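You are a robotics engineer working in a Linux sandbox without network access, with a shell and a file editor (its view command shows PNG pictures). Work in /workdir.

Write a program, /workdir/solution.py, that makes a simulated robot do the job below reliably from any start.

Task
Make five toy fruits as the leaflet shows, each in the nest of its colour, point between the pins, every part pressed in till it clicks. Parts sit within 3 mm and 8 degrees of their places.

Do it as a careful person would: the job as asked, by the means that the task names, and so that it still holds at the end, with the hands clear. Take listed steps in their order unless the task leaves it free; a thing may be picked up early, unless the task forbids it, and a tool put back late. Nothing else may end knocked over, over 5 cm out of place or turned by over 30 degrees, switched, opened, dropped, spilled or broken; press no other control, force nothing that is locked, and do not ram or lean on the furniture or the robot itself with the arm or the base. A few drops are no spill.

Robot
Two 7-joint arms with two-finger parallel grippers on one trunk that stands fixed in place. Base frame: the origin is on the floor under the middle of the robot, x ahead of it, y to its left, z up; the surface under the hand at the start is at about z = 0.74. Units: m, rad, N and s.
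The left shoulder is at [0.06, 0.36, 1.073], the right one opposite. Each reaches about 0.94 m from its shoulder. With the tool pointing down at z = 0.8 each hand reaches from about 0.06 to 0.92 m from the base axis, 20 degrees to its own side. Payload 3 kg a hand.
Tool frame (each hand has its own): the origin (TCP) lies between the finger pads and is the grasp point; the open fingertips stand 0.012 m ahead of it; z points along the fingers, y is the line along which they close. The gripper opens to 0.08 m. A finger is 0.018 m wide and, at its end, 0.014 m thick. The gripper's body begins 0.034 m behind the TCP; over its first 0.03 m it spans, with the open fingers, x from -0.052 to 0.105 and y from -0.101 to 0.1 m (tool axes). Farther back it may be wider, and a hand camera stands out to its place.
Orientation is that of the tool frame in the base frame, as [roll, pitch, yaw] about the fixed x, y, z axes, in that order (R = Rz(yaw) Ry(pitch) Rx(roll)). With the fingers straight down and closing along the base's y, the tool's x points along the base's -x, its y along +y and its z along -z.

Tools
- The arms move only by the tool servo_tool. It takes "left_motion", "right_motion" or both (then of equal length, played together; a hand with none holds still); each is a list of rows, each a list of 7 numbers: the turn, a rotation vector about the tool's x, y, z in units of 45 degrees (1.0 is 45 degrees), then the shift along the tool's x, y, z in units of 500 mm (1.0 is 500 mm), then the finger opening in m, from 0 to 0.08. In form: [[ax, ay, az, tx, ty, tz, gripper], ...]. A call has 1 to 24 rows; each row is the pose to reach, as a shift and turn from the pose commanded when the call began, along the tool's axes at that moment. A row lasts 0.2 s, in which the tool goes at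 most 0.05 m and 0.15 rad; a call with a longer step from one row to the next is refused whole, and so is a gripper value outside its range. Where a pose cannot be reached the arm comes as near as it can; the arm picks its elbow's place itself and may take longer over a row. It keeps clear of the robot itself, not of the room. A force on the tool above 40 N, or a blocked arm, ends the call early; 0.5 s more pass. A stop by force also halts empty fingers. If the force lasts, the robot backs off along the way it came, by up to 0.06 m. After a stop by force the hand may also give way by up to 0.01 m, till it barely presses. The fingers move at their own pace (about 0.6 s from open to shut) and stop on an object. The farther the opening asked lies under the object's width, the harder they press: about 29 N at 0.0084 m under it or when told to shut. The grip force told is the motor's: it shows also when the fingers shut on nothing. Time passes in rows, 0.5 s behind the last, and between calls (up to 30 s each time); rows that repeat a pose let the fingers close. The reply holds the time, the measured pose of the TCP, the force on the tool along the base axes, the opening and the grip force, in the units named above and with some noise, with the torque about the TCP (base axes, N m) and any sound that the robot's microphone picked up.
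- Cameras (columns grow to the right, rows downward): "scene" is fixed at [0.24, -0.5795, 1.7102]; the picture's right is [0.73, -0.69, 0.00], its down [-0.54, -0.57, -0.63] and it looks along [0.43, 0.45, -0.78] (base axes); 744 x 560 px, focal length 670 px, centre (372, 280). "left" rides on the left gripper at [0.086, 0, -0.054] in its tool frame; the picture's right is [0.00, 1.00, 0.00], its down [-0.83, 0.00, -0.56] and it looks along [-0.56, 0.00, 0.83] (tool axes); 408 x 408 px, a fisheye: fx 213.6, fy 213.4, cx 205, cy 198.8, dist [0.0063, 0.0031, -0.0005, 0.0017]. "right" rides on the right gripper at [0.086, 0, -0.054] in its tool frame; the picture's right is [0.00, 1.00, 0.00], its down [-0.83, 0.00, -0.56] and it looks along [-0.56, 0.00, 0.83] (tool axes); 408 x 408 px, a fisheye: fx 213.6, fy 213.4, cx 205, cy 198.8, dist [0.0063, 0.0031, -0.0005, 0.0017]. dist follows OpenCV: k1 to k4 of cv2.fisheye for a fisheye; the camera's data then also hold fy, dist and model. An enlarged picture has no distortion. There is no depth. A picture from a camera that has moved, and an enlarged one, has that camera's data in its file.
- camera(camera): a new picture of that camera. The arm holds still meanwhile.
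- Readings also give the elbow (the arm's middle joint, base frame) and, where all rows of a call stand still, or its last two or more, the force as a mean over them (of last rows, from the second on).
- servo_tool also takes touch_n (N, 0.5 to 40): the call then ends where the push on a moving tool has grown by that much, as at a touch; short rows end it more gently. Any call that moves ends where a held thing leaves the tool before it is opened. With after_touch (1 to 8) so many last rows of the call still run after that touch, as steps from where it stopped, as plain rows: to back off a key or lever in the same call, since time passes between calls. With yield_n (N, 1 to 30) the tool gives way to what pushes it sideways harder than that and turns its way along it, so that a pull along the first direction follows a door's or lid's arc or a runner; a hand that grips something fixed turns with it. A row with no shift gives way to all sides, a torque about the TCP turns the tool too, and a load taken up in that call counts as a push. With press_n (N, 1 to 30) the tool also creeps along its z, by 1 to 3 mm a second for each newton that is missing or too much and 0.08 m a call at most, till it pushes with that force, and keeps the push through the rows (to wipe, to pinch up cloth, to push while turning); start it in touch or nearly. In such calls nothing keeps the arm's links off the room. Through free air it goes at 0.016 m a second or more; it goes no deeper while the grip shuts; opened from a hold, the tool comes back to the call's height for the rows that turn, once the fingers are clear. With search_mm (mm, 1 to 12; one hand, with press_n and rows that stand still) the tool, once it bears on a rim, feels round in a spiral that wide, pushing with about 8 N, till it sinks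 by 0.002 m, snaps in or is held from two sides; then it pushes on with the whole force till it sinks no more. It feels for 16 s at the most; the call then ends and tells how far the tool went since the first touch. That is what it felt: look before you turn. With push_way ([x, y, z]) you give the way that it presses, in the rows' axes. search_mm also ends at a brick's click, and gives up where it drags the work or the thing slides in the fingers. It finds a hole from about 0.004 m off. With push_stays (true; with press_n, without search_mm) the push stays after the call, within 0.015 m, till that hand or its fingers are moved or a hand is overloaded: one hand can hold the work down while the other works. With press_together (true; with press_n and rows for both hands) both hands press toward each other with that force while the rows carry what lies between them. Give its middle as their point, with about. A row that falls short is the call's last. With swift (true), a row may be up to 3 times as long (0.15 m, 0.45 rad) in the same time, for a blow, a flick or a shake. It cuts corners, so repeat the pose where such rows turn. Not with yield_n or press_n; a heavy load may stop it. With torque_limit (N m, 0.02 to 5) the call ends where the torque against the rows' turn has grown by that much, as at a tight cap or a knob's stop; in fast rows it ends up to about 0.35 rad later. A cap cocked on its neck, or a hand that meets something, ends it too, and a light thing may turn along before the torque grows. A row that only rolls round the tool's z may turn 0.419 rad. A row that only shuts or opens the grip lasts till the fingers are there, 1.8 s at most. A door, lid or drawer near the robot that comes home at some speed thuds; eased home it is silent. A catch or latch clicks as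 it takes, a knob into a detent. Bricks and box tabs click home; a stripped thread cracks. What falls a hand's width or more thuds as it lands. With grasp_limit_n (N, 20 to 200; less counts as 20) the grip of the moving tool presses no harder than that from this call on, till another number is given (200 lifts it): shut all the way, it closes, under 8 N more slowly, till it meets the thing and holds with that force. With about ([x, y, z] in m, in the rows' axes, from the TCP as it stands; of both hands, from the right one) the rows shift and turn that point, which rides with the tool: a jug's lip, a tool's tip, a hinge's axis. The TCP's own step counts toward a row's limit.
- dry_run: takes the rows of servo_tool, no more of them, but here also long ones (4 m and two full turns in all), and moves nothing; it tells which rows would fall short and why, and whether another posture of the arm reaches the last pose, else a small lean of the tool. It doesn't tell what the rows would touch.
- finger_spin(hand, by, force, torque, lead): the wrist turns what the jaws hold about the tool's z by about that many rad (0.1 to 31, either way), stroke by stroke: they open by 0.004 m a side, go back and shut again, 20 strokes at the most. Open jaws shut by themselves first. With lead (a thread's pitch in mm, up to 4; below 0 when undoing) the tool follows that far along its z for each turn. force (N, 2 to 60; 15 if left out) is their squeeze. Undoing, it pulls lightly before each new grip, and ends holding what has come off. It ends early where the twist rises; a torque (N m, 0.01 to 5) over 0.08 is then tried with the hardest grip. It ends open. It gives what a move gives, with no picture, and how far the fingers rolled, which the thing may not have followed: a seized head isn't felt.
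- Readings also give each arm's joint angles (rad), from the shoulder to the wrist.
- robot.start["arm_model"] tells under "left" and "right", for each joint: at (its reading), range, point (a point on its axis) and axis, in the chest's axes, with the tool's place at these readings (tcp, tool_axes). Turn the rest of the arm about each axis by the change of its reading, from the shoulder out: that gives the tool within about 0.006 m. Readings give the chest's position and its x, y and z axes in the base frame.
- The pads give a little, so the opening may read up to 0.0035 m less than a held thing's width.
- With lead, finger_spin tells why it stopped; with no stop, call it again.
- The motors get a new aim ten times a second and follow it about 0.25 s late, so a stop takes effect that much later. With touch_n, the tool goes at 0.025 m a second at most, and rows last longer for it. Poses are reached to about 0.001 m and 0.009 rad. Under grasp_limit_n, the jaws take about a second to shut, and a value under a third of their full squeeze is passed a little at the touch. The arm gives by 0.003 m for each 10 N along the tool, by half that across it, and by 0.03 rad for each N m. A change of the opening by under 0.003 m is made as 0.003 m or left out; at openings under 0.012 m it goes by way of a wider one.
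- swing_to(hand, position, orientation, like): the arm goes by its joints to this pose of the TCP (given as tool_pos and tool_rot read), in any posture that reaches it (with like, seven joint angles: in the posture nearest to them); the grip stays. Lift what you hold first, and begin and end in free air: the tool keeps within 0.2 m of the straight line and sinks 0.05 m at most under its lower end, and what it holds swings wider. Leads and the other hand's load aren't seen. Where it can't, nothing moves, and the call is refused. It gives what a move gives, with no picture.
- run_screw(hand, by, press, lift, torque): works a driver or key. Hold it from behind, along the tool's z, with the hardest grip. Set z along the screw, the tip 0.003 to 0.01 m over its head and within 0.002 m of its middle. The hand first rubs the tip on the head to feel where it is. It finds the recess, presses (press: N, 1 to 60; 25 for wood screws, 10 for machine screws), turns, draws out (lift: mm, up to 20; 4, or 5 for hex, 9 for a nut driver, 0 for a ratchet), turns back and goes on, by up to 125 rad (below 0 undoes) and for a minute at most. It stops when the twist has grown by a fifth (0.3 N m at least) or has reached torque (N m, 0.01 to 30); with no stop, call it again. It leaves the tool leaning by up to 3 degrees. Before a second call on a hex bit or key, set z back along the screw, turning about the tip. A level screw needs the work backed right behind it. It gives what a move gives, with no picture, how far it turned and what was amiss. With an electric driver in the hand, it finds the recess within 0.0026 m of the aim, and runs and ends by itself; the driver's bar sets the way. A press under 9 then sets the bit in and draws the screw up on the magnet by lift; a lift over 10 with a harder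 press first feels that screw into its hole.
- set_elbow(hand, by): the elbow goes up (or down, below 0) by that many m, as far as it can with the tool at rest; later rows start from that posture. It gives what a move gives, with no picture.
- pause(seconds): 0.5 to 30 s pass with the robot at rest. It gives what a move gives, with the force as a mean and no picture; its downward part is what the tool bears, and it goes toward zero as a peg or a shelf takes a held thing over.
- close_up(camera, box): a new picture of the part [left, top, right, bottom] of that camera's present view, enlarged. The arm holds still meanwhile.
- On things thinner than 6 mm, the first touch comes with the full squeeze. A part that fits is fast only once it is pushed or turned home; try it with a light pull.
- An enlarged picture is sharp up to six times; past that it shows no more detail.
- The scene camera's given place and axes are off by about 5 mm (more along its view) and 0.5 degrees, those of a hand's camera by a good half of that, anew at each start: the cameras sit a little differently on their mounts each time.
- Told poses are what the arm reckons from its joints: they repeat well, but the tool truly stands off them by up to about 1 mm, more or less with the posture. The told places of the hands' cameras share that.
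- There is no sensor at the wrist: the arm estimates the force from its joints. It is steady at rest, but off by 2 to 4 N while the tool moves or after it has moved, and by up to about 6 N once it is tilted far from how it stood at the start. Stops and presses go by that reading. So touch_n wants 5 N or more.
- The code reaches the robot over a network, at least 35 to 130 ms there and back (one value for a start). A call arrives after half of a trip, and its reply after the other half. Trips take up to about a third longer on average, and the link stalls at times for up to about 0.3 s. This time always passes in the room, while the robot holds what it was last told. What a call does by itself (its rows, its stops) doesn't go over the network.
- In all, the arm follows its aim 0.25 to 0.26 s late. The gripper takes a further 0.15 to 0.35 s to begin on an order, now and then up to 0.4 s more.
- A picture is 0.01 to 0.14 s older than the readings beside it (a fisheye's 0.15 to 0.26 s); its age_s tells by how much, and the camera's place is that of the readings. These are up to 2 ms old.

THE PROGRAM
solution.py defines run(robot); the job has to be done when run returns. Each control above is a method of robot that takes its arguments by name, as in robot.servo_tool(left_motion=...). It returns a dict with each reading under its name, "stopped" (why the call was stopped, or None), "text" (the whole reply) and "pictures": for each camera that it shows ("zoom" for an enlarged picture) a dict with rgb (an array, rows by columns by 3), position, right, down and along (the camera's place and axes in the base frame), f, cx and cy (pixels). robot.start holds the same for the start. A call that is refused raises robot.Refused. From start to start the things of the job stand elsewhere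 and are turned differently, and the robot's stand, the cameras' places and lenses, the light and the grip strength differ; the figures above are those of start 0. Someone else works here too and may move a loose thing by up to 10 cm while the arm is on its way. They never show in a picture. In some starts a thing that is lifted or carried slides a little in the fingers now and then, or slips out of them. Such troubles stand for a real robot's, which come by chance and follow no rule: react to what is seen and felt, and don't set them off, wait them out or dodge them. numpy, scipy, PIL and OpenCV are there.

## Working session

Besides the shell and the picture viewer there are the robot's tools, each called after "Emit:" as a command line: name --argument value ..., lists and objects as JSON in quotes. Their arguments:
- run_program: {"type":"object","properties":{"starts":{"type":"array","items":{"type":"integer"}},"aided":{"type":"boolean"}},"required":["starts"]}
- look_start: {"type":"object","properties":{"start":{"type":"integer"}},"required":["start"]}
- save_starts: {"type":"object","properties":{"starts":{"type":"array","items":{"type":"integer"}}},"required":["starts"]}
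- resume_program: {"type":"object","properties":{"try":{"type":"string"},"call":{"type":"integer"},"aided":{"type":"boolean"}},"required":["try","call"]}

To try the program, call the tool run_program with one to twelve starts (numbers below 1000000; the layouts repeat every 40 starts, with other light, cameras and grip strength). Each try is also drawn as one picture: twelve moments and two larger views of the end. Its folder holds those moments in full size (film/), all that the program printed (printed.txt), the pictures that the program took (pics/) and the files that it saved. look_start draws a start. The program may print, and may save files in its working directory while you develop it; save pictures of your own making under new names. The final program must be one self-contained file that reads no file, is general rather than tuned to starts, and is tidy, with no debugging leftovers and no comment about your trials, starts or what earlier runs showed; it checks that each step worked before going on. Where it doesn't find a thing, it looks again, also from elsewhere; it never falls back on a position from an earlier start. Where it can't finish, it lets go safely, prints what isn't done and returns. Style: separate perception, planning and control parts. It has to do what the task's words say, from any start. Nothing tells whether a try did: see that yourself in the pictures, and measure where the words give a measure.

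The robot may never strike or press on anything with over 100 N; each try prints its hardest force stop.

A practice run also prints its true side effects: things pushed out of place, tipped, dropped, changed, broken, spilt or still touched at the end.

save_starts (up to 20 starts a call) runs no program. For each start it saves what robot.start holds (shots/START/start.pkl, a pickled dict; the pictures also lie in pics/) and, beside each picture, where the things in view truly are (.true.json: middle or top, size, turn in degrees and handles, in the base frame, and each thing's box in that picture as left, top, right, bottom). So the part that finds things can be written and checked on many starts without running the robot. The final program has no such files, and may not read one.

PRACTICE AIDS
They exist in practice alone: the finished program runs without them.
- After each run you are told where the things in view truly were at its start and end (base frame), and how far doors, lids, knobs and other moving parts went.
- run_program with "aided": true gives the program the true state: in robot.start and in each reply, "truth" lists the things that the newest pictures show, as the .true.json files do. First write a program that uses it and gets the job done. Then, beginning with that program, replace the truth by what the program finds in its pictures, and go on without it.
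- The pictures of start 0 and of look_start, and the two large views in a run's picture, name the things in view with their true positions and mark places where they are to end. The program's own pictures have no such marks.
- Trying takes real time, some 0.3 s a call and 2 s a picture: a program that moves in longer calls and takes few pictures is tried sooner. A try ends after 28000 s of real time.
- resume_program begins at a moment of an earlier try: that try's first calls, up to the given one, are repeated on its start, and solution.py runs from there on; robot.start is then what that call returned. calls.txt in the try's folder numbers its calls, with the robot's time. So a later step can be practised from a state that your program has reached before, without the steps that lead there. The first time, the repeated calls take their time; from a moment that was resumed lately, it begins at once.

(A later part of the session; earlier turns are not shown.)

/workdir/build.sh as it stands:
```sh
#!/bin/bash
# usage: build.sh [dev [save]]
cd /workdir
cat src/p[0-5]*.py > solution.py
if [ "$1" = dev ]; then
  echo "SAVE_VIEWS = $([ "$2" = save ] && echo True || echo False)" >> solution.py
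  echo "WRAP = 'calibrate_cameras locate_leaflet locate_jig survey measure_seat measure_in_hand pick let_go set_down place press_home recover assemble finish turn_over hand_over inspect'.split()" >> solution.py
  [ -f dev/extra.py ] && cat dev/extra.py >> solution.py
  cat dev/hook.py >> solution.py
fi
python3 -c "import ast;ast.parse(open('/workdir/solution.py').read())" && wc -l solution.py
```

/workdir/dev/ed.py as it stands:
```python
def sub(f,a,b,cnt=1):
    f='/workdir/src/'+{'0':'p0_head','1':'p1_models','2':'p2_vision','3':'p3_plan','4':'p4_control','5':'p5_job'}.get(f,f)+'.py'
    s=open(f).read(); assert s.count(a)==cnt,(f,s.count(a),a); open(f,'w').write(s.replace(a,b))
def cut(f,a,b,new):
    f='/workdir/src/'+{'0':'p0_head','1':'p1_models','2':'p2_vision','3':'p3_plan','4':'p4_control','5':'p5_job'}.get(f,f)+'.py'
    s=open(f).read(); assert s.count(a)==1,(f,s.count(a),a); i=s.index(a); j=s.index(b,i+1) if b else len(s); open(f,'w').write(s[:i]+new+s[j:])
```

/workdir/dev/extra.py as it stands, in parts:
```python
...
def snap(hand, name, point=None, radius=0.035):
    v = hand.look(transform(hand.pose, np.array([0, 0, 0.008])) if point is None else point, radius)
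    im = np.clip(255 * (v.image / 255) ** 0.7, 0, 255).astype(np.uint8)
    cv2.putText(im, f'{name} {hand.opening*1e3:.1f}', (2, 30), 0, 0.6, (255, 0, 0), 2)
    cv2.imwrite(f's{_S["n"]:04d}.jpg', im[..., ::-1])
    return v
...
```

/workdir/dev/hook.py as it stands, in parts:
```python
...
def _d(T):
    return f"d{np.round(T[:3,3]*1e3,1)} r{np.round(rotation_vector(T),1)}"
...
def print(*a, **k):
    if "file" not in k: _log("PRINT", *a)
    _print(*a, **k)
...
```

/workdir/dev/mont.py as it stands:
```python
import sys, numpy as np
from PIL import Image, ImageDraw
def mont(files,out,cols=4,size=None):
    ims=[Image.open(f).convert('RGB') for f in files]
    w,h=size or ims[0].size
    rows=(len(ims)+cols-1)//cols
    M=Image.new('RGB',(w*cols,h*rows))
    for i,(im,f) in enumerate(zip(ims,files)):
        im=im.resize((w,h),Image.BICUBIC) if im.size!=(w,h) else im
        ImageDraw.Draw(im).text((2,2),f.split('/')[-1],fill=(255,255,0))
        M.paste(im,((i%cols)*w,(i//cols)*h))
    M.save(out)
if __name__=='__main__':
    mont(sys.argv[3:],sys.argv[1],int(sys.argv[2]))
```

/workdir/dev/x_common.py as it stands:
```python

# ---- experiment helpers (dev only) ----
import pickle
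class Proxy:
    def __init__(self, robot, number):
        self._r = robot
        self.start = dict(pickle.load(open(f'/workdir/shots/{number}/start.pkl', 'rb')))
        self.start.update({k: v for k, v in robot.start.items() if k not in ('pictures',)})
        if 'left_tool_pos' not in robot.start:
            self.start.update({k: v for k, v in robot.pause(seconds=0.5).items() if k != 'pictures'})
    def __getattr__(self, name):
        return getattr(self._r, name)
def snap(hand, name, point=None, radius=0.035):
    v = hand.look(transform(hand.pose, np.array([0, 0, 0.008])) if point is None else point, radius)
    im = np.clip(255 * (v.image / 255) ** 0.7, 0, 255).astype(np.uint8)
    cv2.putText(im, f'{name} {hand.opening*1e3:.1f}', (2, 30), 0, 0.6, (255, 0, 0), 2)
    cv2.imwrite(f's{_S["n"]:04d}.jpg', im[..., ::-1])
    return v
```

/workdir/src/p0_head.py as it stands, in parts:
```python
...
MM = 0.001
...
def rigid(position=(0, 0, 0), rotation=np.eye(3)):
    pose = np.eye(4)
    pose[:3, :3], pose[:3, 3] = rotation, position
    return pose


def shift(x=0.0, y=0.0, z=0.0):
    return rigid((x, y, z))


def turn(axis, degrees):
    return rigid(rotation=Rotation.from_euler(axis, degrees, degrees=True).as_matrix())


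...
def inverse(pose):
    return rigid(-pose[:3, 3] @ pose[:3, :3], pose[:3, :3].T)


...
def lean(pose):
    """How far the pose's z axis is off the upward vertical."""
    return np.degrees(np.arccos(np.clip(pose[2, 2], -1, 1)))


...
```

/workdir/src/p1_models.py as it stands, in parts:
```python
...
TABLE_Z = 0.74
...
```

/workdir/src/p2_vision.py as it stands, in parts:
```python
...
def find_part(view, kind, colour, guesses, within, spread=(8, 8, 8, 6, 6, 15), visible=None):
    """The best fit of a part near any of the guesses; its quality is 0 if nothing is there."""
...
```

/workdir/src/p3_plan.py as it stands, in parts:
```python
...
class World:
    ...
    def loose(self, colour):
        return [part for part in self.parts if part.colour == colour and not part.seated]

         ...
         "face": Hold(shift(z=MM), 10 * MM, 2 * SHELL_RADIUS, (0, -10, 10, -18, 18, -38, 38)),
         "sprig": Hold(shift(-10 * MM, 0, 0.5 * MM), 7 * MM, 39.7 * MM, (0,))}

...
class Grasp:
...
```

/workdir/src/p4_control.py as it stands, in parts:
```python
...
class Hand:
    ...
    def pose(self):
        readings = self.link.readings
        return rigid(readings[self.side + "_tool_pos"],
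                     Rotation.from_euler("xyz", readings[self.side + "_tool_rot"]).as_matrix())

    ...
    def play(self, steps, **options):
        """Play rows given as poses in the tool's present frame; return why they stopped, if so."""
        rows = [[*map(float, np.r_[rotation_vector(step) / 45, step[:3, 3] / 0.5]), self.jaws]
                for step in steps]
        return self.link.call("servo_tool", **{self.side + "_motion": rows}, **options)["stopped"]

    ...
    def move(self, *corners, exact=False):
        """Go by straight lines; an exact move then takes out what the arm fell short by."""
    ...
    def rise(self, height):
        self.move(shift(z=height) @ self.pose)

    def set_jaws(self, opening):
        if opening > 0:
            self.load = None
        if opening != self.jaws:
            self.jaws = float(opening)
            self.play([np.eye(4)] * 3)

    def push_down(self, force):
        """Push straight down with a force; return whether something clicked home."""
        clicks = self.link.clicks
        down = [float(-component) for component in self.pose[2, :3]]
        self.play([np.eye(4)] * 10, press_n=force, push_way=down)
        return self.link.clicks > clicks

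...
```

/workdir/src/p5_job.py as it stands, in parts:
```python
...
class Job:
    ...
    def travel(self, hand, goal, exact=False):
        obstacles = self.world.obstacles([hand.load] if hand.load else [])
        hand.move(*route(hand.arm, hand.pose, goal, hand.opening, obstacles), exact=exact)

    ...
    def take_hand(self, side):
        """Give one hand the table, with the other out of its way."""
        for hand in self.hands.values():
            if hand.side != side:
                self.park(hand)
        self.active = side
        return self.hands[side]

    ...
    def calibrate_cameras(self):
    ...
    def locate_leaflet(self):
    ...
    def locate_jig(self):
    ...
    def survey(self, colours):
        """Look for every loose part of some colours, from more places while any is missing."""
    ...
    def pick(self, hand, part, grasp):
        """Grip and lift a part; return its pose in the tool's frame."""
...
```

```bash
cd /workdir/dev && python3 - <<'EOF'
from ed import *
sub('3','7 * MM, 39.7 * MM,','4.3 * MM, 39.7 * MM,')
EOF
cd /workdir && cat dev/x_common.py > dev/extra.py; cat >> dev/extra.py <<'EOF'
def inhand(hand, part, guess, name):
    v = snap(hand, name, radius=0.036)
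    g = hand.pose @ guess
    piv = shift(-14 * MM) if part.kind == 'sprig' else shift()
    f = find_part(v, part.kind, part.colour, [g @ piv @ turn('y', a) @ inverse(piv) for a in range(0, 360, 10)], 0.004, spread=(3, 1, 3, 3, 8, 8))
    m = inverse(hand.pose) @ f.pose
    print(name, f'q{f.quality:.2f}', _d(inverse(guess) @ m), 'lean', round(lean(f.pose)), 'F', hand.link.readings[hand.side + '_wrist_force'], 'z', round(hand.pose[2, 3], 4), 'open', hand.opening)
    return m
def drag(hand, dx, force, n):
    here = inverse(hand.pose); p = hand.pose
    down = [float(-c) for c in p[2, :3]]
    return hand.play([here @ shift(dx * (i + 1) / n) @ p for i in range(n)], press_n=force, push_way=down)
def run(robot):
    job = Job(robot); job.calibrate_cameras(); job.locate_leaflet(); job.locate_jig(); job.survey(['leaf', 'red', 'yellow'])
    w = job.world; hand = job.take_hand('right')
    for colour, sgn, y in (('red', -1, -0.1), ('yellow', 1, -0.2)):
        part = [p for p in w.loose(colour) if p.kind == 'back'][0]
        ih = job.pick(hand, part, Grasp('right', 0, 0, False))
        t = rigid([0.47, y, TABLE_Z + 0.0158]) @ inverse(ih)
        job.travel(hand, shift(z=0.02) @ t); hand.move(shift(z=0.002) @ t)
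        inhand(hand, part, ih, 'start')
        hand.push_down(7)
        for k in range(5):
            drag(hand, sgn * 0.01, 7, 8); inhand(hand, part, ih, f'roll{k}')
        hand.rise(0.001); hand.set_jaws(0.045); hand.rise(0.04); snap(hand, 'left', hand.pose[:3, 3] - [0, 0, 0.04])
    part = max(w.loose('leaf'), key=lambda p: p.pose[1, 3])
    ih = job.pick(hand, part, Grasp('right', 0, -20, False))
    t = rigid([0.47, -0.3, TABLE_Z + 0.016]) @ turn('y', 65) @ inverse(ih)
    job.travel(hand, shift(z=0.02) @ t); hand.move(shift(z=0.002) @ t)
    inhand(hand, part, ih, 'start')
    hand.push_down(5)
    for k in range(5):
        drag(hand, 0.006, 5, 6); inhand(hand, part, ih, f'roll{k}')
    hand.rise(0.001); hand.set_jaws(0.05); hand.rise(0.04); snap(hand, 'left', hand.pose[:3, 3] - [0, 0, 0.04])
EOF
./build.sh dev
```

```text
1420 solution.py
```

Emit:
run_program --starts '[7]' --aided true

```text
start 7: the program ran to its end; ended at 180 s after 146 calls; force stops 0; side effects: none; picture: runs/019_start7/film.png
truly, at the start (base frame, m): orange back shell middle [0.506, 0.132, 0.752], turned -79.0 degrees; dark leaf sprig middle [0.779, -0.048, 0.758], turned -93.0 degrees; orange face shell middle [0.632, -0.484, 0.768], turned -130.0 degrees; yellow back shell middle [0.607, 0.039, 0.752], turned -119.0 degrees; dark leaf sprig middle [0.771, -0.108, 0.758], turned -104.0 degrees; yellow face shell middle [0.683, -0.531, 0.768], turned -75.0 degrees; red back shell middle [0.496, 0.072, 0.752], turned -34.0 degrees; dark leaf sprig middle [0.763, -0.171, 0.758], turned -95.0 degrees; red face shell middle [0.573, -0.459, 0.768], turned -100.0 degrees; purple back shell middle [0.611, 0.104, 0.752], turned 56.0 degrees; dark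 leaf sprig middle [0.755, -0.233, 0.758], turned -89.0 degrees; purple face shell middle [0.561, -0.526, 0.768], turned -160.0 degrees; green back shell middle [0.554, 0.083, 0.752], turned -164.0 degrees; dark leaf sprig middle [0.747, -0.293, 0.758], turned -100.0 degrees; green face shell middle [0.622, -0.546, 0.768], turned -95.0 degrees; sprig rest middle [0.763, -0.17, 0.748], turned -97.0 degrees
truly, at the end (base frame, m): orange back shell middle [0.506, 0.132, 0.752], turned -79.0 degrees; dark leaf sprig middle [0.491, -0.3, 0.742], turned -90.0 degrees; orange face shell middle [0.632, -0.484, 0.768], turned -130.0 degrees; yellow back shell middle [0.509, -0.2, 0.748], turned -96.0 degrees; dark leaf sprig middle [0.771, -0.108, 0.758], turned -104.0 degrees; yellow face shell middle [0.683, -0.531, 0.768], turned -75.0 degrees; red back shell middle [0.423, -0.1, 0.748], turned -90.0 degrees; dark leaf sprig middle [0.763, -0.171, 0.758], turned -95.0 degrees; red face shell middle [0.573, -0.459, 0.768], turned -100.0 degrees; purple back shell middle [0.611, 0.104, 0.752], turned 56.0 degrees; dark leaf sprig middle [0.755, -0.233, 0.758], turned -89.0 degrees; purple face shell middle [0.561, -0.526, 0.768], turned -160.0 degrees; green back shell middle [0.554, 0.083, 0.752], turned -164.0 degrees; dark leaf sprig middle [0.747, -0.293, 0.758], turned -100.0 degrees; green face shell middle [0.622, -0.546, 0.768], turned -95.0 degrees; peg board middle [0.618, -0.509, 0.756], turned -110.0 degrees
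start q0.80 d[-0.6  0.3  0.2] r[-0.6 -1.3 -0.2] lean 1 F [1.8, 1.1, 2.3] z 0.7641 open 0.0331
roll0 q0.80 d[-0.8  0.2  0.3] r[-0.  -0.5  0. ] lean 1 F [4.1, 0.1, 8.0] z 0.7622 open 0.0331
roll1 q0.78 d[ 0.7  0.4 -0.3] r[-0.9  0.2 -0.4] lean 1 F [3.2, 0.4, 8.5] z 0.7624 open 0.0331
roll2 q0.81 d[ 0.9  0.3 -0.4] r[-0.5 -0.2 -0.2] lean 1 F [4.8, 2.2, 5.8] z 0.7624 open 0.0331
roll3 q0.74 d[ 0.7  0.4 -0.3] r[-0.8 -0.3 -0.4] lean 1 F [4.4, -0.6, 7.6] z 0.7624 open 0.0331
roll4 q0.75 d[ 0.3  0.5 -0.1] r[-1.3 -0.2 -0.6] lean 1 F [4.3, 1.0, 7.4] z 0.7624 open 0.0331
start q0.74 d[ 0.6  0.  -0.7] r[-0.2 -1.1  0.1] lean 1 F [1.4, -0.2, 2.1] z 0.7646 open 0.0331
roll0 q0.65 d[ 1.   0.2 -0.7] r[-0.9 15.   0.1] lean 15 F [-1.3, -0.1, 8.2] z 0.7634 open 0.0331
roll1 q0.61 d[0.2 0.  0.2] r[-0.3 43.  -0.1] lean 43 F [-1.7, 2.2, 5.1] z 0.7629 open 0.0331
roll2 q0.72 d[ 0.3 -0.   0.3] r[-0.6 46.9  0.2] lean 47 F [-4.8, -0.1, 8.0] z 0.7619 open 0.0331
roll3 q0.72 d[-0.6  0.   1.8] r[-2.7 47.2 -2. ] lean 47 F [-3.0, 1.5, 7.2] z 0.7612 open 0.0331
roll4 q0.76 d[-0.7 -0.   2.1] r[-3.5 47.4 -2.9] lean 47 F [-1.2, 0.9, 4.5] z 0.761 open 0.0331
start q0.56 d[0.5 0.2 0.1] r[ 0.1 -0.2 -1.2] lean 65 F [-1.2, -0.8, 2.7] z 0.7698 open 0.0388
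roll0 q0.56 d[ 2.   0.2 -0.2] r[-0.1 -0.2 -2. ] lean 65 F [-0.9, 0.6, 3.6] z 0.7641 open 0.0388
roll1 q0.58 d[1.6 0.1 0. ] r[ 0.3 -0.6 -1. ] lean 64 F [-2.7, 1.1, 6.1] z 0.763 open 0.0388
roll2 q0.58 d[ 3.3 -0.6 -0.3] r[ 2.  -0.8  2.2] lean 64 F [-2.3, 0.3, 5.7] z 0.7629 open 0.0388
roll3 q0.61 d[1.8 0.2 0. ] r[-0.3 -0.8 -2.3] lean 64 F [-1.4, 1.3, 6.6] z 0.7629 open 0.0388
roll4 q0.58 d[ 0.6 -0.1  0.3] r[ 0.6 -1.  -0.3] lean 64 F [-1.6, 0.6, 6.9] z 0.7628 open 0.0388
calls 146 time 180.0
```

```bash
cd /workdir/runs/019_start7 && python3 ../../dev/mont.py /tmp/m0.png 7 s0*.jpg && python3 -c "
from PIL import Image; i=Image.open('/tmp/m0.png'); i.resize((i.width*2//3,i.height*2//3)).save('/tmp/m.png')"
```

```text
(no output)
```

View /tmp/m.png

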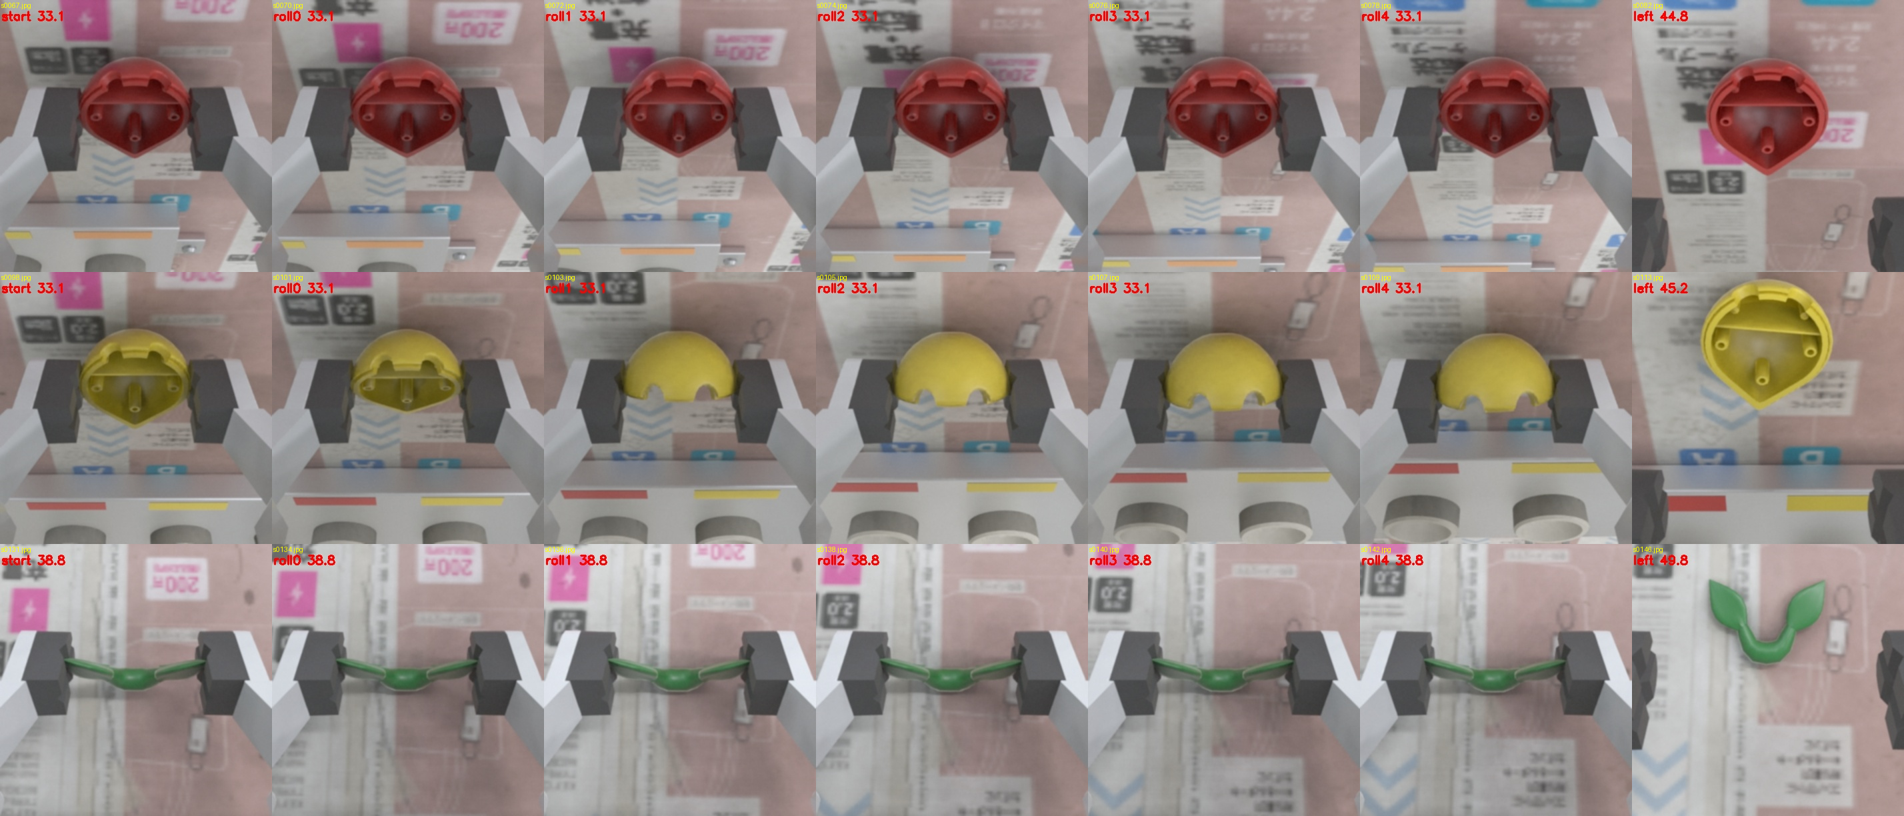

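```bash
cd /workdir && rm -f dev/extra.py && cat build.sh && wc -l src/* && cat src/p0*.py src/p1*.py
```

```text
#!/bin/bash
# usage: build.sh [dev [save]]
cd /workdir
cat src/p[0-5]*.py > solution.py
if [ "$1" = dev ]; then
  echo "SAVE_VIEWS = $([ "$2" = save ] && echo True || echo False)" >> solution.py
  echo "WRAP = 'calibrate_cameras locate_leaflet locate_jig survey measure_seat measure_in_hand pick let_go set_down place press_home recover assemble finish turn_over hand_over inspect'.split()" >> solution.py
  [ -f dev/extra.py ] && cat dev/extra.py >> solution.py
  cat dev/hook.py >> solution.py
fi
python3 -c "import ast;ast.parse(open('/workdir/solution.py').read())" && wc -l solution.py
   77 src/p0_head.py
   79 src/p1_models.py
  339 src/p2_vision.py
  327 src/p3_plan.py
  127 src/p4_control.py
  319 src/p5_job.py
 1268 total
"""Assemble five toy fruits (back shell, leaf sprig, face shell) in the nests of a jig.

The file has three parts. Perception fits shape models to the pictures of the hand
cameras, planning chooses arms and grasps, and control carries the steps out and checks
them. Poses are 4 x 4 matrices in the base frame; lengths are in m, angles in degrees.
"""
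import itertools
from dataclasses import dataclass

import cv2
import numpy as np
from scipy.ndimage import gaussian_filter1d
from scipy.optimize import linear_sum_assignment
from scipy.spatial import cKDTree
from scipy.spatial.transform import Rotation

MM = 0.001


# ---------------------------------------------------------------------------------------
# Geometry
# ---------------------------------------------------------------------------------------

def rigid(position=(0, 0, 0), rotation=np.eye(3)):
    pose = np.eye(4)
    pose[:3, :3], pose[:3, 3] = rotation, position
    return pose


def shift(x=0.0, y=0.0, z=0.0):
    return rigid((x, y, z))


def turn(axis, degrees):
    return rigid(rotation=Rotation.from_euler(axis, degrees, degrees=True).as_matrix())


def twist(six):
    """The pose for a shift in mm followed by a rotation vector in degrees."""
    return rigid(six[:3] * MM, cv2.Rodrigues(np.radians(six[3:]))[0])


def inverse(pose):
    return rigid(-pose[:3, 3] @ pose[:3, :3], pose[:3, :3].T)


def transform(pose, points):
    return points @ pose[:3, :3].T + pose[:3, 3]


def rotation_vector(pose):
    return Rotation.from_matrix(pose[:3, :3]).as_rotvec(degrees=True)


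def distance(a, b):
    return np.linalg.norm(a[:3, 3] - b[:3, 3])


def angle(a, b):
    return np.linalg.norm(rotation_vector(inverse(a) @ b))


def heading(pose):
    return np.degrees(np.arctan2(pose[1, 0], pose[0, 0]))


def lean(pose):
    """How far the pose's z axis is off the upward vertical."""
    return np.degrees(np.arccos(np.clip(pose[2, 2], -1, 1)))


def unit(vectors):
    return vectors / (np.linalg.norm(vectors, axis=-1, keepdims=True) + 1e-12)


def grid(*axes):
    return np.stack(np.meshgrid(*axes, indexing="ij"), -1).reshape(-1, len(axes))


# ---------------------------------------------------------------------------------------
# Shapes of the parts, the jig and the hand
#
# A part's frame has x toward the fruit's point and z up as the part lies in the finished
# fruit. A shell's origin is the middle of its round rim; a sprig's lies between its stems.
# ---------------------------------------------------------------------------------------

SHELL_RADIUS = 17.1 * MM
TABLE_Z = 0.74
LABEL_Z = TABLE_Z + 12 * MM
PART_Z = TABLE_Z + 20 * MM
WORK_X, WORK_Y = (0.3, 1.0), (-0.7, 0.5)
LEAFLET_SIZE, LEAFLET_LEAN = (0.42, 0.3), 28.5
NEST_PITCH = 62 * MM
NEST_FROM_LABEL = shift(44.5 * MM, 0, 18 * MM)
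SEAT_ON_BACK = {"sprig": shift(-19.4 * MM, 0, 1 * MM), "face": shift(0, 0, 1.3 * MM)}

HAND_DOWN = turn("y", 180)
CAMERA_MOUNT = shift(0.086, 0, -0.054) @ turn("y", -34.2) @ turn("z", 90)
FINGERTIP = 12 * MM


def shell_points(hollow_up):
    """Surface points of a half shell: a sphere drawn out to a point, with two notches."""
    def profile(azimuth):
        cone = np.arccos(17 / 23.8)
        flank = 17 / np.cos(np.clip(cone - np.abs(azimuth), 0, None))
        return np.minimum(flank, 23.2)

    along, around = grid(np.radians(np.arange(0, 180.1, 0.75)),
                         np.radians(np.arange(0, 180.1, 1.0))).T
    rim = np.c_[np.cos(along), np.sin(along)] * profile(along)[:, None]
    points = np.c_[rim[:, 0], rim[:, 1] * np.cos(around), rim[:, 1] * np.sin(around)]
    edge = points[points[:, 2] < 1e-6]
    rings = [edge * (1 - inset / 17) for inset in np.linspace(0, 2, 7)]
    if hollow_up:
        points[:, 2] = np.minimum(points[:, 2], 15.7)
        rings += [edge * (1 - inset / 17) - [0, 0, lip]
                  for inset, lip in grid([0.8, 1.4, 2.0], [0.4, 0.8])]
    else:
        groove = 0.64 * np.exp(-(points[:, 1] / 1.9) ** 2) * np.clip(points[:, 2] / 5, 0, 1)
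        points *= (1 - groove / 17)[:, None]
    points = np.vstack([points] + rings)

    sin, cos = np.sin(np.radians(24)), np.cos(np.radians(24))
    across = np.abs(points[:, 1]) * cos + points[:, 0] * sin
    depth = np.maximum(points[:, 2], 0) + 1e-3
    widen = np.maximum(3.4 / np.hypot(across, depth) - 1, 0) * (points[:, 0] < 0)
    points += widen[:, None] * np.c_[across * sin, across * cos * np.sign(points[:, 1]),
                                     depth * (points[:, 2] >= 0)]
    return points * [1, 1, -1 if hollow_up else 1] * SHELL_RADIUS / 17


def sprig_points():
    """Surface points of a sprig: a U-shaped stalk with a leaf at each end."""
    knots = np.array([[9.43, 0, 3.3], [9.09, 3.03, 3.22], [6.98, 5.59, 2.71], [1.79, 7.88, 2.01]])
    x, y, radius = (np.interp(np.linspace(0, 3, 60), range(4), k) for k in knots.T)
    tangent = unit(gaussian_filter1d(np.c_[x, y], 5, axis=0, order=1, mode="nearest"))
    tangent[0] = 0, 1
    ring = np.linspace(0, 2 * np.pi, 100, endpoint=False)[:, None]
    stalk = np.stack([x + radius * tangent[:, 1] * np.cos(ring),
                      y - radius * tangent[:, 0] * np.cos(ring), radius * np.sin(ring)], -1)

    t = np.linspace(0, 1, 90)
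    width = np.interp(t, np.linspace(0, 1, 8), [1.89, 3.8, 5.07, 5.46, 4.9, 3.57, 1.9, 0.15])
    root, tip = np.r_[knots[3, :2], 0], np.array([-14.33, 19.82, -0.29])
    side = unit(np.cross(tip - root, [0, 0, 1]))
    leaf = root + t[:, None] * (tip - root) + (width * np.cos(ring))[..., None] * side
    leaf[..., 2] += 5.4 * t * (1 - t) + 1.46 * np.sqrt(width / 5) * np.sin(ring)
    half = np.vstack([stalk.reshape(-1, 3), leaf.reshape(-1, 3)])
    return np.vstack([half, half * [1, -1, 1]]) * MM


def thin_out(points, spacing):
    """One point for each cell of a grid: the one that lies farthest out."""
    points = points[np.argsort(-np.linalg.norm(points, axis=1))]
    return points[np.unique(np.round(points / spacing), axis=0, return_index=True)[1]]
```

```bash
cd /workdir && cat src/p2*.py
```

```text
# ---------------------------------------------------------------------------------------
# Perception
# ---------------------------------------------------------------------------------------

# Hue, its half range and the least saturation of each colour, after white balance.
COLOURS = {"red": (1.5, 12, 0.44), "orange": (23.5, 8.5, 0.45), "yellow": (51.5, 10.5, 0.45),
           "green": (82, 17, 0.36), "leaf": (130, 25, 0.28), "purple": (271, 24, 0.3)}
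FRUIT_COLOURS = [colour for colour in COLOURS if colour != "leaf"]


def ramp(values, middle, width):
    return np.clip(0.5 + (values - middle) / width, 0, 1).astype(np.float32)


def sample(image, pixels):
    pixels = pixels.astype(np.float32)
    return cv2.remap(image, pixels[..., 0], pixels[..., 1], cv2.INTER_LINEAR)


def white_balance(rgb):
    """The tint of the palest things in a picture."""
    pixels = cv2.blur(rgb, (3, 3)).reshape(-1, 3).astype(np.float32)
    paleness = pixels.min(1)
    low, high = np.percentile(paleness, [88, 98])
    white = pixels[(paleness >= low) & (paleness <= high)].mean(0)
    return white / white.mean()


class View:
    """An enlarged picture with the pose of the camera that took it."""

    def __init__(self, picture, pose, white):
        self.pose = pose
        self.focal = picture["f"]
        self.centre = np.array([picture["cx"], picture["cy"]]) - 0.5
        self.image = cv2.GaussianBlur(picture["rgb"].astype(np.float32), (0, 0), 0.7) / white
        self.size = np.array(self.image.shape[1::-1])
        self.hsv = cv2.cvtColor(cv2.GaussianBlur(self.image, (0, 0), 0.8) + 2, cv2.COLOR_RGB2HSV)

    def project(self, points):
        local = transform(inverse(self.pose), points)
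        return local[..., :2] / np.maximum(local[..., 2:], MM) * self.focal + self.centre

    def ray(self, pixel):
        """Direction through a pixel, of unit depth."""
        return self.pose[:3, :3] @ np.r_[(pixel - self.centre) / self.focal, 1]

    def depth(self, point):
        return (point - self.pose[:3, 3]) @ self.pose[:3, 2]

    def scale(self, point):
        """Pixels per m at a point."""
        return self.focal / max(self.depth(point), 0.01)

    def shows(self, pixels, margin=6):
        return np.all((pixels > margin) & (pixels < self.size - margin), axis=-1)

    def likeness(self, colour):
        """How much each pixel is of a named colour, of any colour, or dark: 0 to 1."""
        hue, saturation, value = np.moveaxis(self.hsv, -1, 0)
        if colour == "dark":
            return ramp(-np.log(value + 10), -4.4, 1.3)
        if colour == "any":
            return ramp(saturation, 0.28, 0.25)
        middle, half_range, least = COLOURS[colour]
        off = np.abs((hue - middle + 180) % 360 - 180)
        return ramp(-off, -half_range, 6) * ramp(saturation, least, 0.3)


class Wire:
    """Straight edges, given in mm, with the thing to the left of each as it is seen."""

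    def __init__(self, edges):
        start, end = np.moveaxis(np.array(edges, float) * MM, 1, 0)
        self.points = np.vstack([start + t * (end - start) for t in np.linspace(0.1, 0.9, 9)])
        self.tangents = np.tile(unit(end - start), (9, 1))

    def outline(self, view, pose):
        ahead, here = (view.project(transform(pose, self.points + step * self.tangents))
                       for step in (0.1 * MM, 0))
        return self.points, unit(ahead - here) @ [[0, 1], [-1, 0]]


class Solid:
    """A dense cloud of surface points whose silhouette is matched with pictures."""

    def __init__(self, points):
        self.points = thin_out(points, 0.2 * MM)
        self.coarse = thin_out(points, 0.8 * MM)
        self.sparse = thin_out(points, 3.5 * MM)

    def outline(self, view, pose):
        """The points that lie on the silhouette, and its outward normals there."""
        pixels = view.project(transform(pose, self.points))
        cell = 0.35 * MM * view.scale(pose[:3, 3])
        corner = pixels.min(0) - 4 * cell
        cells = np.clip(np.rint((pixels - corner) / cell), 0, 600).astype(int)
        mask = fill(cells, cells.max(0) + 5)
        contour = max(cv2.findContours(mask, cv2.RETR_EXTERNAL, cv2.CHAIN_APPROX_NONE)[0], key=len)
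        contour = contour[:, 0].astype(float)
        tangents = gaussian_filter1d(contour, 2.0, axis=0, order=1, mode="wrap")[::2]
        normals = unit(tangents) @ [[0, 1], [-1, 0]]
        inner = cv2.erode(mask, np.ones((5, 5), np.uint8))
        outer = np.flatnonzero(inner[cells[:, 1], cells[:, 0]] == 0)
        nearest = cKDTree(pixels[outer]).query(corner + (contour[::2] + 2.5 * normals) * cell)[1]
        return self.points[outer[nearest]], normals


def fill(cells, size):
    """A mask of the given size that covers the cells and the gaps between them."""
    cells = cells[np.all((cells >= 0) & (cells < size), axis=1)]
    mask = np.zeros(size[::-1], np.uint8)
    mask[cells[:, 1], cells[:, 0]] = 1
    return cv2.morphologyEx(mask, cv2.MORPH_CLOSE, np.ones((3, 3), np.uint8))


SHAPES = {"back": Solid(shell_points(True)), "face": Solid(shell_points(False)),
          "sprig": Solid(sprig_points())}


def find_edges(view, likeness, pixels, normals, span):
    """Distance along each normal to the edge where the colour ends, and whether one is there."""
    steps = np.arange(-span - 6, span + 6.01, 0.5)
    lines = pixels[:, None] + normals[:, None] * steps[:, None]
    contrast = np.linalg.norm(gaussian_filter1d(sample(view.image, lines), 1.5, 1, 1), axis=2)
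    fading = -gaussian_filter1d(sample(likeness, lines), 5, 1, 1)
    peak = (contrast * np.maximum(fading, 0))[:, 12:-12].argmax(1) + 12
    rows = np.arange(len(pixels))
    around = np.arange(-1, 2)
    for _ in range(4):
        climb = contrast[rows[:, None], peak[:, None] + around].argmax(1) - 1
        peak = peak + climb
    before, top, after = contrast[rows[:, None], peak[:, None] + around].T
    fine = np.clip(0.5 * (before - after) / np.minimum(before - 2 * top + after, -1e-6), -0.5, 0.5)
    return steps[peak] + 0.5 * fine, fading[rows, peak] > 0.01


@dataclass
class Fit:
    pose: np.ndarray
    quality: float      # share of the model's outline that lies on an edge of the picture


def fit_outline(views, shape, colour, guess, spread, search=2.5, visible=None):
    """Refine a pose until the shape's outline lies on the edges of the colour.

    spread says how far the pose may stray from the guess (mm and degrees, along the guess's
    own axes), search how far off the edges may lie at first (mm). visible picks the model
    points that nothing hides.
    """
    likenesses = [view.likeness(colour) for view in views]
    change, stiffness = np.zeros(6), (0.3 / np.array(spread)) ** 2
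    for reach in (search, search, search / 2, search / 2, 0.8, 0.5, 0.5):
        pose, matches, expected = guess @ twist(change), [], 0
        for view, likeness in zip(views, likenesses):
            points, normals = shape.outline(view, pose)
            pixels = view.project(transform(pose, points))
            per_mm = view.scale(transform(pose, points.mean(0))) * MM
            offsets, found = find_edges(view, likeness, pixels, normals, max(2.5, reach * per_mm))
            seen = view.shows(pixels) & (True if visible is None else visible(points))
            found &= seen
            expected += seen.sum()
            edges = pixels + normals * offsets[:, None]
            matches.append((view, points[found], normals[found] / max(per_mm, 4), edges[found]))

        def misfit(six):
            moved = guess @ twist(six)
            return np.concatenate([((view.project(transform(moved, points)) - edges) * normals).sum(1)
                                   for view, points, normals, edges in matches])

        misfits = misfit(change)
        slopes = np.stack([misfit(change + step) - misfits for step in 0.01 * np.eye(6)], 1) / 0.01
        step = np.zeros(6)
        for width in np.geomspace(reach, max(0.12, reach / 5), 12):
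            weighted = slopes.T / (1 + ((misfits + slopes @ step) / width) ** 2)
            step = -np.linalg.solve(weighted @ slopes + np.diag(stiffness),
                                    weighted @ misfits + stiffness * change)
        change = change + step
    return Fit(guess @ twist(change), np.sum(np.abs(misfit(change)) < 0.25) / max(expected, 40))


def rough_poses(view, shape, colour, guesses, within, count=3):
    """Slide each guess across the picture to where it covers the colour best; return the best few."""
    cell = MM * view.scale(guesses[0][:3, 3])
    likeness = cv2.resize(view.likeness(colour), None, fx=1 / cell, fy=1 / cell,
                          interpolation=cv2.INTER_AREA)
    likeness = np.pad(likeness, 40)
    spots = np.stack(np.meshgrid(*(np.arange(n) for n in likeness.shape[::-1])), -1) - 40
    spots = (spots + 0.5) * cell - 0.5
    ranked = []
    for guess in guesses:
        origin = view.project(guess[:3, 3])
        pixels = view.project(transform(guess, shape.coarse))
        inside = fill(np.rint((pixels - origin) / cell).astype(int) + 35, np.array([71, 71]))
        band = cv2.dilate(inside, np.ones((7, 7), np.uint8)) - inside
        inside = cv2.erode(inside, cv2.getStructuringElement(cv2.MORPH_CROSS, (3, 3)))
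        kernel = inside / max(inside.sum(), 1) - 0.6 * band / max(band.sum(), 1)
        score = cv2.filter2D(likeness, -1, kernel.astype(np.float32))
        score[np.linalg.norm(spots - origin, axis=-1) > within / MM * cell] = -1
        best = np.unravel_index(score.argmax(), score.shape)
        place = view.pose[:3, 3] + view.ray(spots[best]) * view.depth(guess[:3, 3])
        ranked.append((score[best], rigid(place, guess[:3, :3])))
    chosen = []
    for score, pose in sorted(ranked, key=lambda entry: -entry[0]):
        if score > 0.3 and len(chosen) < count and all(angle(pose, c) > 18 for c in chosen):
            chosen.append(pose)
    return chosen


def find_part(view, kind, colour, guesses, within, spread=(8, 8, 8, 6, 6, 15), visible=None):
    """The best fit of a part near any of the guesses; its quality is 0 if nothing is there."""
    best = Fit(guesses[0], 0.0)
    for _ in range(2):
        guesses = [rigid(best.pose[:3, 3], guess[:3, :3]) for guess in guesses]
        for pose in rough_poses(view, SHAPES[kind], colour, guesses, within):
            fit = fit_outline([view], SHAPES[kind], colour, pose, np.array(spread), visible=visible)
            best = max(best, fit, key=lambda f: f.quality)
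        if not 0.3 < best.quality < 0.85:
            break
    return best


def looks_hollow(view, pose):
    """Whether a shell turns its inside, with the rib and posts, toward the camera."""
    per_mm = MM * view.scale(pose[:3, 3])
    steps = np.arange(-10, 10.1, 0.5)
    pixels = view.project(pose[:3, 3]) + grid(steps, steps).reshape(len(steps), -1, 2) * per_mm
    shade = np.log(cv2.GaussianBlur(view.hsv[..., 2], (0, 0), 0.3 * per_mm) + 10)
    return np.mean(np.hypot(*np.gradient(sample(shade, pixels)))) > 0.034


def around(pose, pitches, yaws):
    """A pose and its neighbours, turned about its own y and z axes."""
    return [pose] + [pose @ turn("y", pitch) @ turn("z", yaw) for pitch in pitches for yaw in yaws]


def coloured_spots(view, colour):
    """Places just above the table where a picture shows a good patch of a colour."""
    per_m = view.focal * -view.ray(view.size / 2)[2] / (view.pose[2, 3] - PART_Z)
    mask = (view.likeness(colour) > 0.6).astype(np.uint8)
    mask = cv2.morphologyEx(mask, cv2.MORPH_OPEN, np.ones((3, 3), np.uint8))
    merged = cv2.dilate(mask, np.ones((int(10 * MM * per_m),) * 2, np.uint8))
    count, labels = cv2.connectedComponents(merged)
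    spots = []
    for label in range(1, count):
        pixels = np.argwhere((labels == label) & (mask > 0))[:, ::-1]
        ray = view.ray(pixels.mean(0))
        if len(pixels) > (8 * MM * per_m) ** 2 and ray[2] < -0.3:
            spots.append(view.pose[:3, 3] + ray * (PART_Z - view.pose[2, 3]) / ray[2])
    return spots


def identify(view, colour, spot):
    """Kind and fit of a part that lies level near a spot, taking it to be the right way up."""
    if colour == "leaf":
        kinds = ["sprig"]
    else:
        kinds = ["back" if looks_hollow(view, rigid(spot)) else "face"]
    level = [rigid(spot) @ turn("z", yaw) for yaw in range(0, 360, 10)]
    return kinds[0], find_part(view, kinds[0], colour, level, 0.025)


def calibrate_mount(views, opening):
    """The camera's true pose on the hand, from pictures of both pads given in the tool's frame."""
    edges = np.array([[(6.65, 2, 11.72), (6.65, 7.5, 11.72)], [(9.15, 9.3, 10), (9.15, 9.3, -4)],
                      [(8, 7.92, -5.75), (-8, 7.92, -5.75)], [(-8.44, 6.5, -5.33), (-8.44, 1.5, -5.33)]])
    edges[..., 1] += opening / 2 / MM
    edges = np.vstack([edges[:, ::-1], edges * [1, -1, 1]]) * MM
    pads = Wire(transform(inverse(CAMERA_MOUNT), edges) / MM)
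    fit = Fit(CAMERA_MOUNT, 0.0)
    for search in (8, 2):
        fit = fit_outline(views, pads, "dark", fit.pose, np.array([9, 9, 9, 0.4, 0.4, 0.4]), search)
    return Fit(CAMERA_MOUNT @ inverse(fit.pose) @ CAMERA_MOUNT, fit.quality)


LABEL_OFFSETS = [(2 - index) * NEST_PITCH for index in range(5)]
LABEL_CORNERS = np.array([(-4.5, -20, 0), (-4.5, 20, 0), (4.5, 20, 0), (4.5, -20, 0)])
LABELS = Wire([(LABEL_CORNERS[[k, k - 1]] + [0, offset / MM, 0])
               for offset in LABEL_OFFSETS for k in range(4)])


def rough_jig(views):
    """Pose of the middle label: where five coloured bars stand in a row on a grey plate."""
    cell = 2 * MM
    xs, ys = np.arange(*WORK_X, cell), np.arange(*WORK_Y, cell)
    plane = grid(xs, ys, [LABEL_Z]).reshape(len(xs), len(ys), 3)
    total, weight = np.zeros((2, len(xs), len(ys)), np.float32)
    for view in views:
        pixels = view.project(plane)
        total += sample(view.likeness("any"), pixels) * view.shows(pixels)
        weight += view.shows(pixels)
    coloured = total / np.maximum(weight, 1)
    offsets = grid(np.arange(-40, 41), np.arange(-80, 81), [0]).reshape(81, 161, 3) * cell
    best = (-1, None)
    for yaw in range(-21, 22, 3):
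        x, y, _ = np.moveaxis(transform(turn("z", -yaw), offsets), -1, 0)
        from_label = np.abs(y[..., None] - LABEL_OFFSETS).min(-1)
        bars = (np.abs(x) < 4 * MM) & (from_label < 19 * MM)
        plate = (np.abs(x - 10 * MM) < 14 * MM) & (from_label < 31 * MM) & ~bars
        score = cv2.filter2D(coloured, -1, (bars / bars.sum() - plate / plate.sum()).astype(np.float32))
        place = plane[np.unravel_index(score.argmax(), score.shape)]
        best = max(best, (score.max(), rigid(place) @ turn("z", yaw)), key=lambda entry: entry[0])
    return best[1]


def fit_jig(view, guess, search):
    return fit_outline([view], LABELS, "any", guess, np.array([5, 5, 2, 0.05, 0.05, search / 3]), search)


def label_colours(view, jig):
    """The colour of each label, from left to right."""
    bar = grid(np.linspace(-2, 2, 3), np.linspace(-15, 15, 7), [0])[None] * MM
    return [max(FRUIT_COLOURS, key=lambda colour: sample(
        view.likeness(colour), view.project(transform(jig @ shift(y=offset), bar))).mean())
        for offset in LABEL_OFFSETS]


def find_leaflet(views):
    """Pose of the middle of the leaflet's foot: the leaning plane on which two pictures agree."""
    cell = 5 * MM
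    heights, ys = np.arange(0.02, 0.2, cell), np.arange(-0.65, 0.5, cell)
    sheet = grid(heights, ys, [0]).reshape(len(heights), len(ys), 3)[..., ::-1]
    shades = [np.log(cv2.GaussianBlur(view.image.mean(-1), (0, 0), 1.5) + 10) for view in views]
    width = int(LEAFLET_SIZE[0] / cell)
    best = (-1, None)
    for foot, yaw in grid(np.arange(0.6, 1.15, cell), np.arange(-24, 25, 2)):
        pose = shift(foot, 0, TABLE_Z) @ turn("z", yaw)
        points = transform(pose @ turn("y", LEAFLET_LEAN), sheet)
        slopes = []
        for view, shade in zip(views, shades):
            pixels = view.project(points)
            slope = np.gradient(sample(shade, pixels), axis=1) * view.shows(pixels)
            slopes.append(slope / np.sqrt(cv2.blur(slope ** 2, (5, 5)) + 1e-4))
        agreement = np.convolve((slopes[0] * slopes[1]).mean(0), np.ones(width) / width, "same")
        best = max(best, (agreement.max(), pose @ shift(y=ys[agreement.argmax()])),
                   key=lambda entry: entry[0])
    return Fit(best[1], best[0])
```

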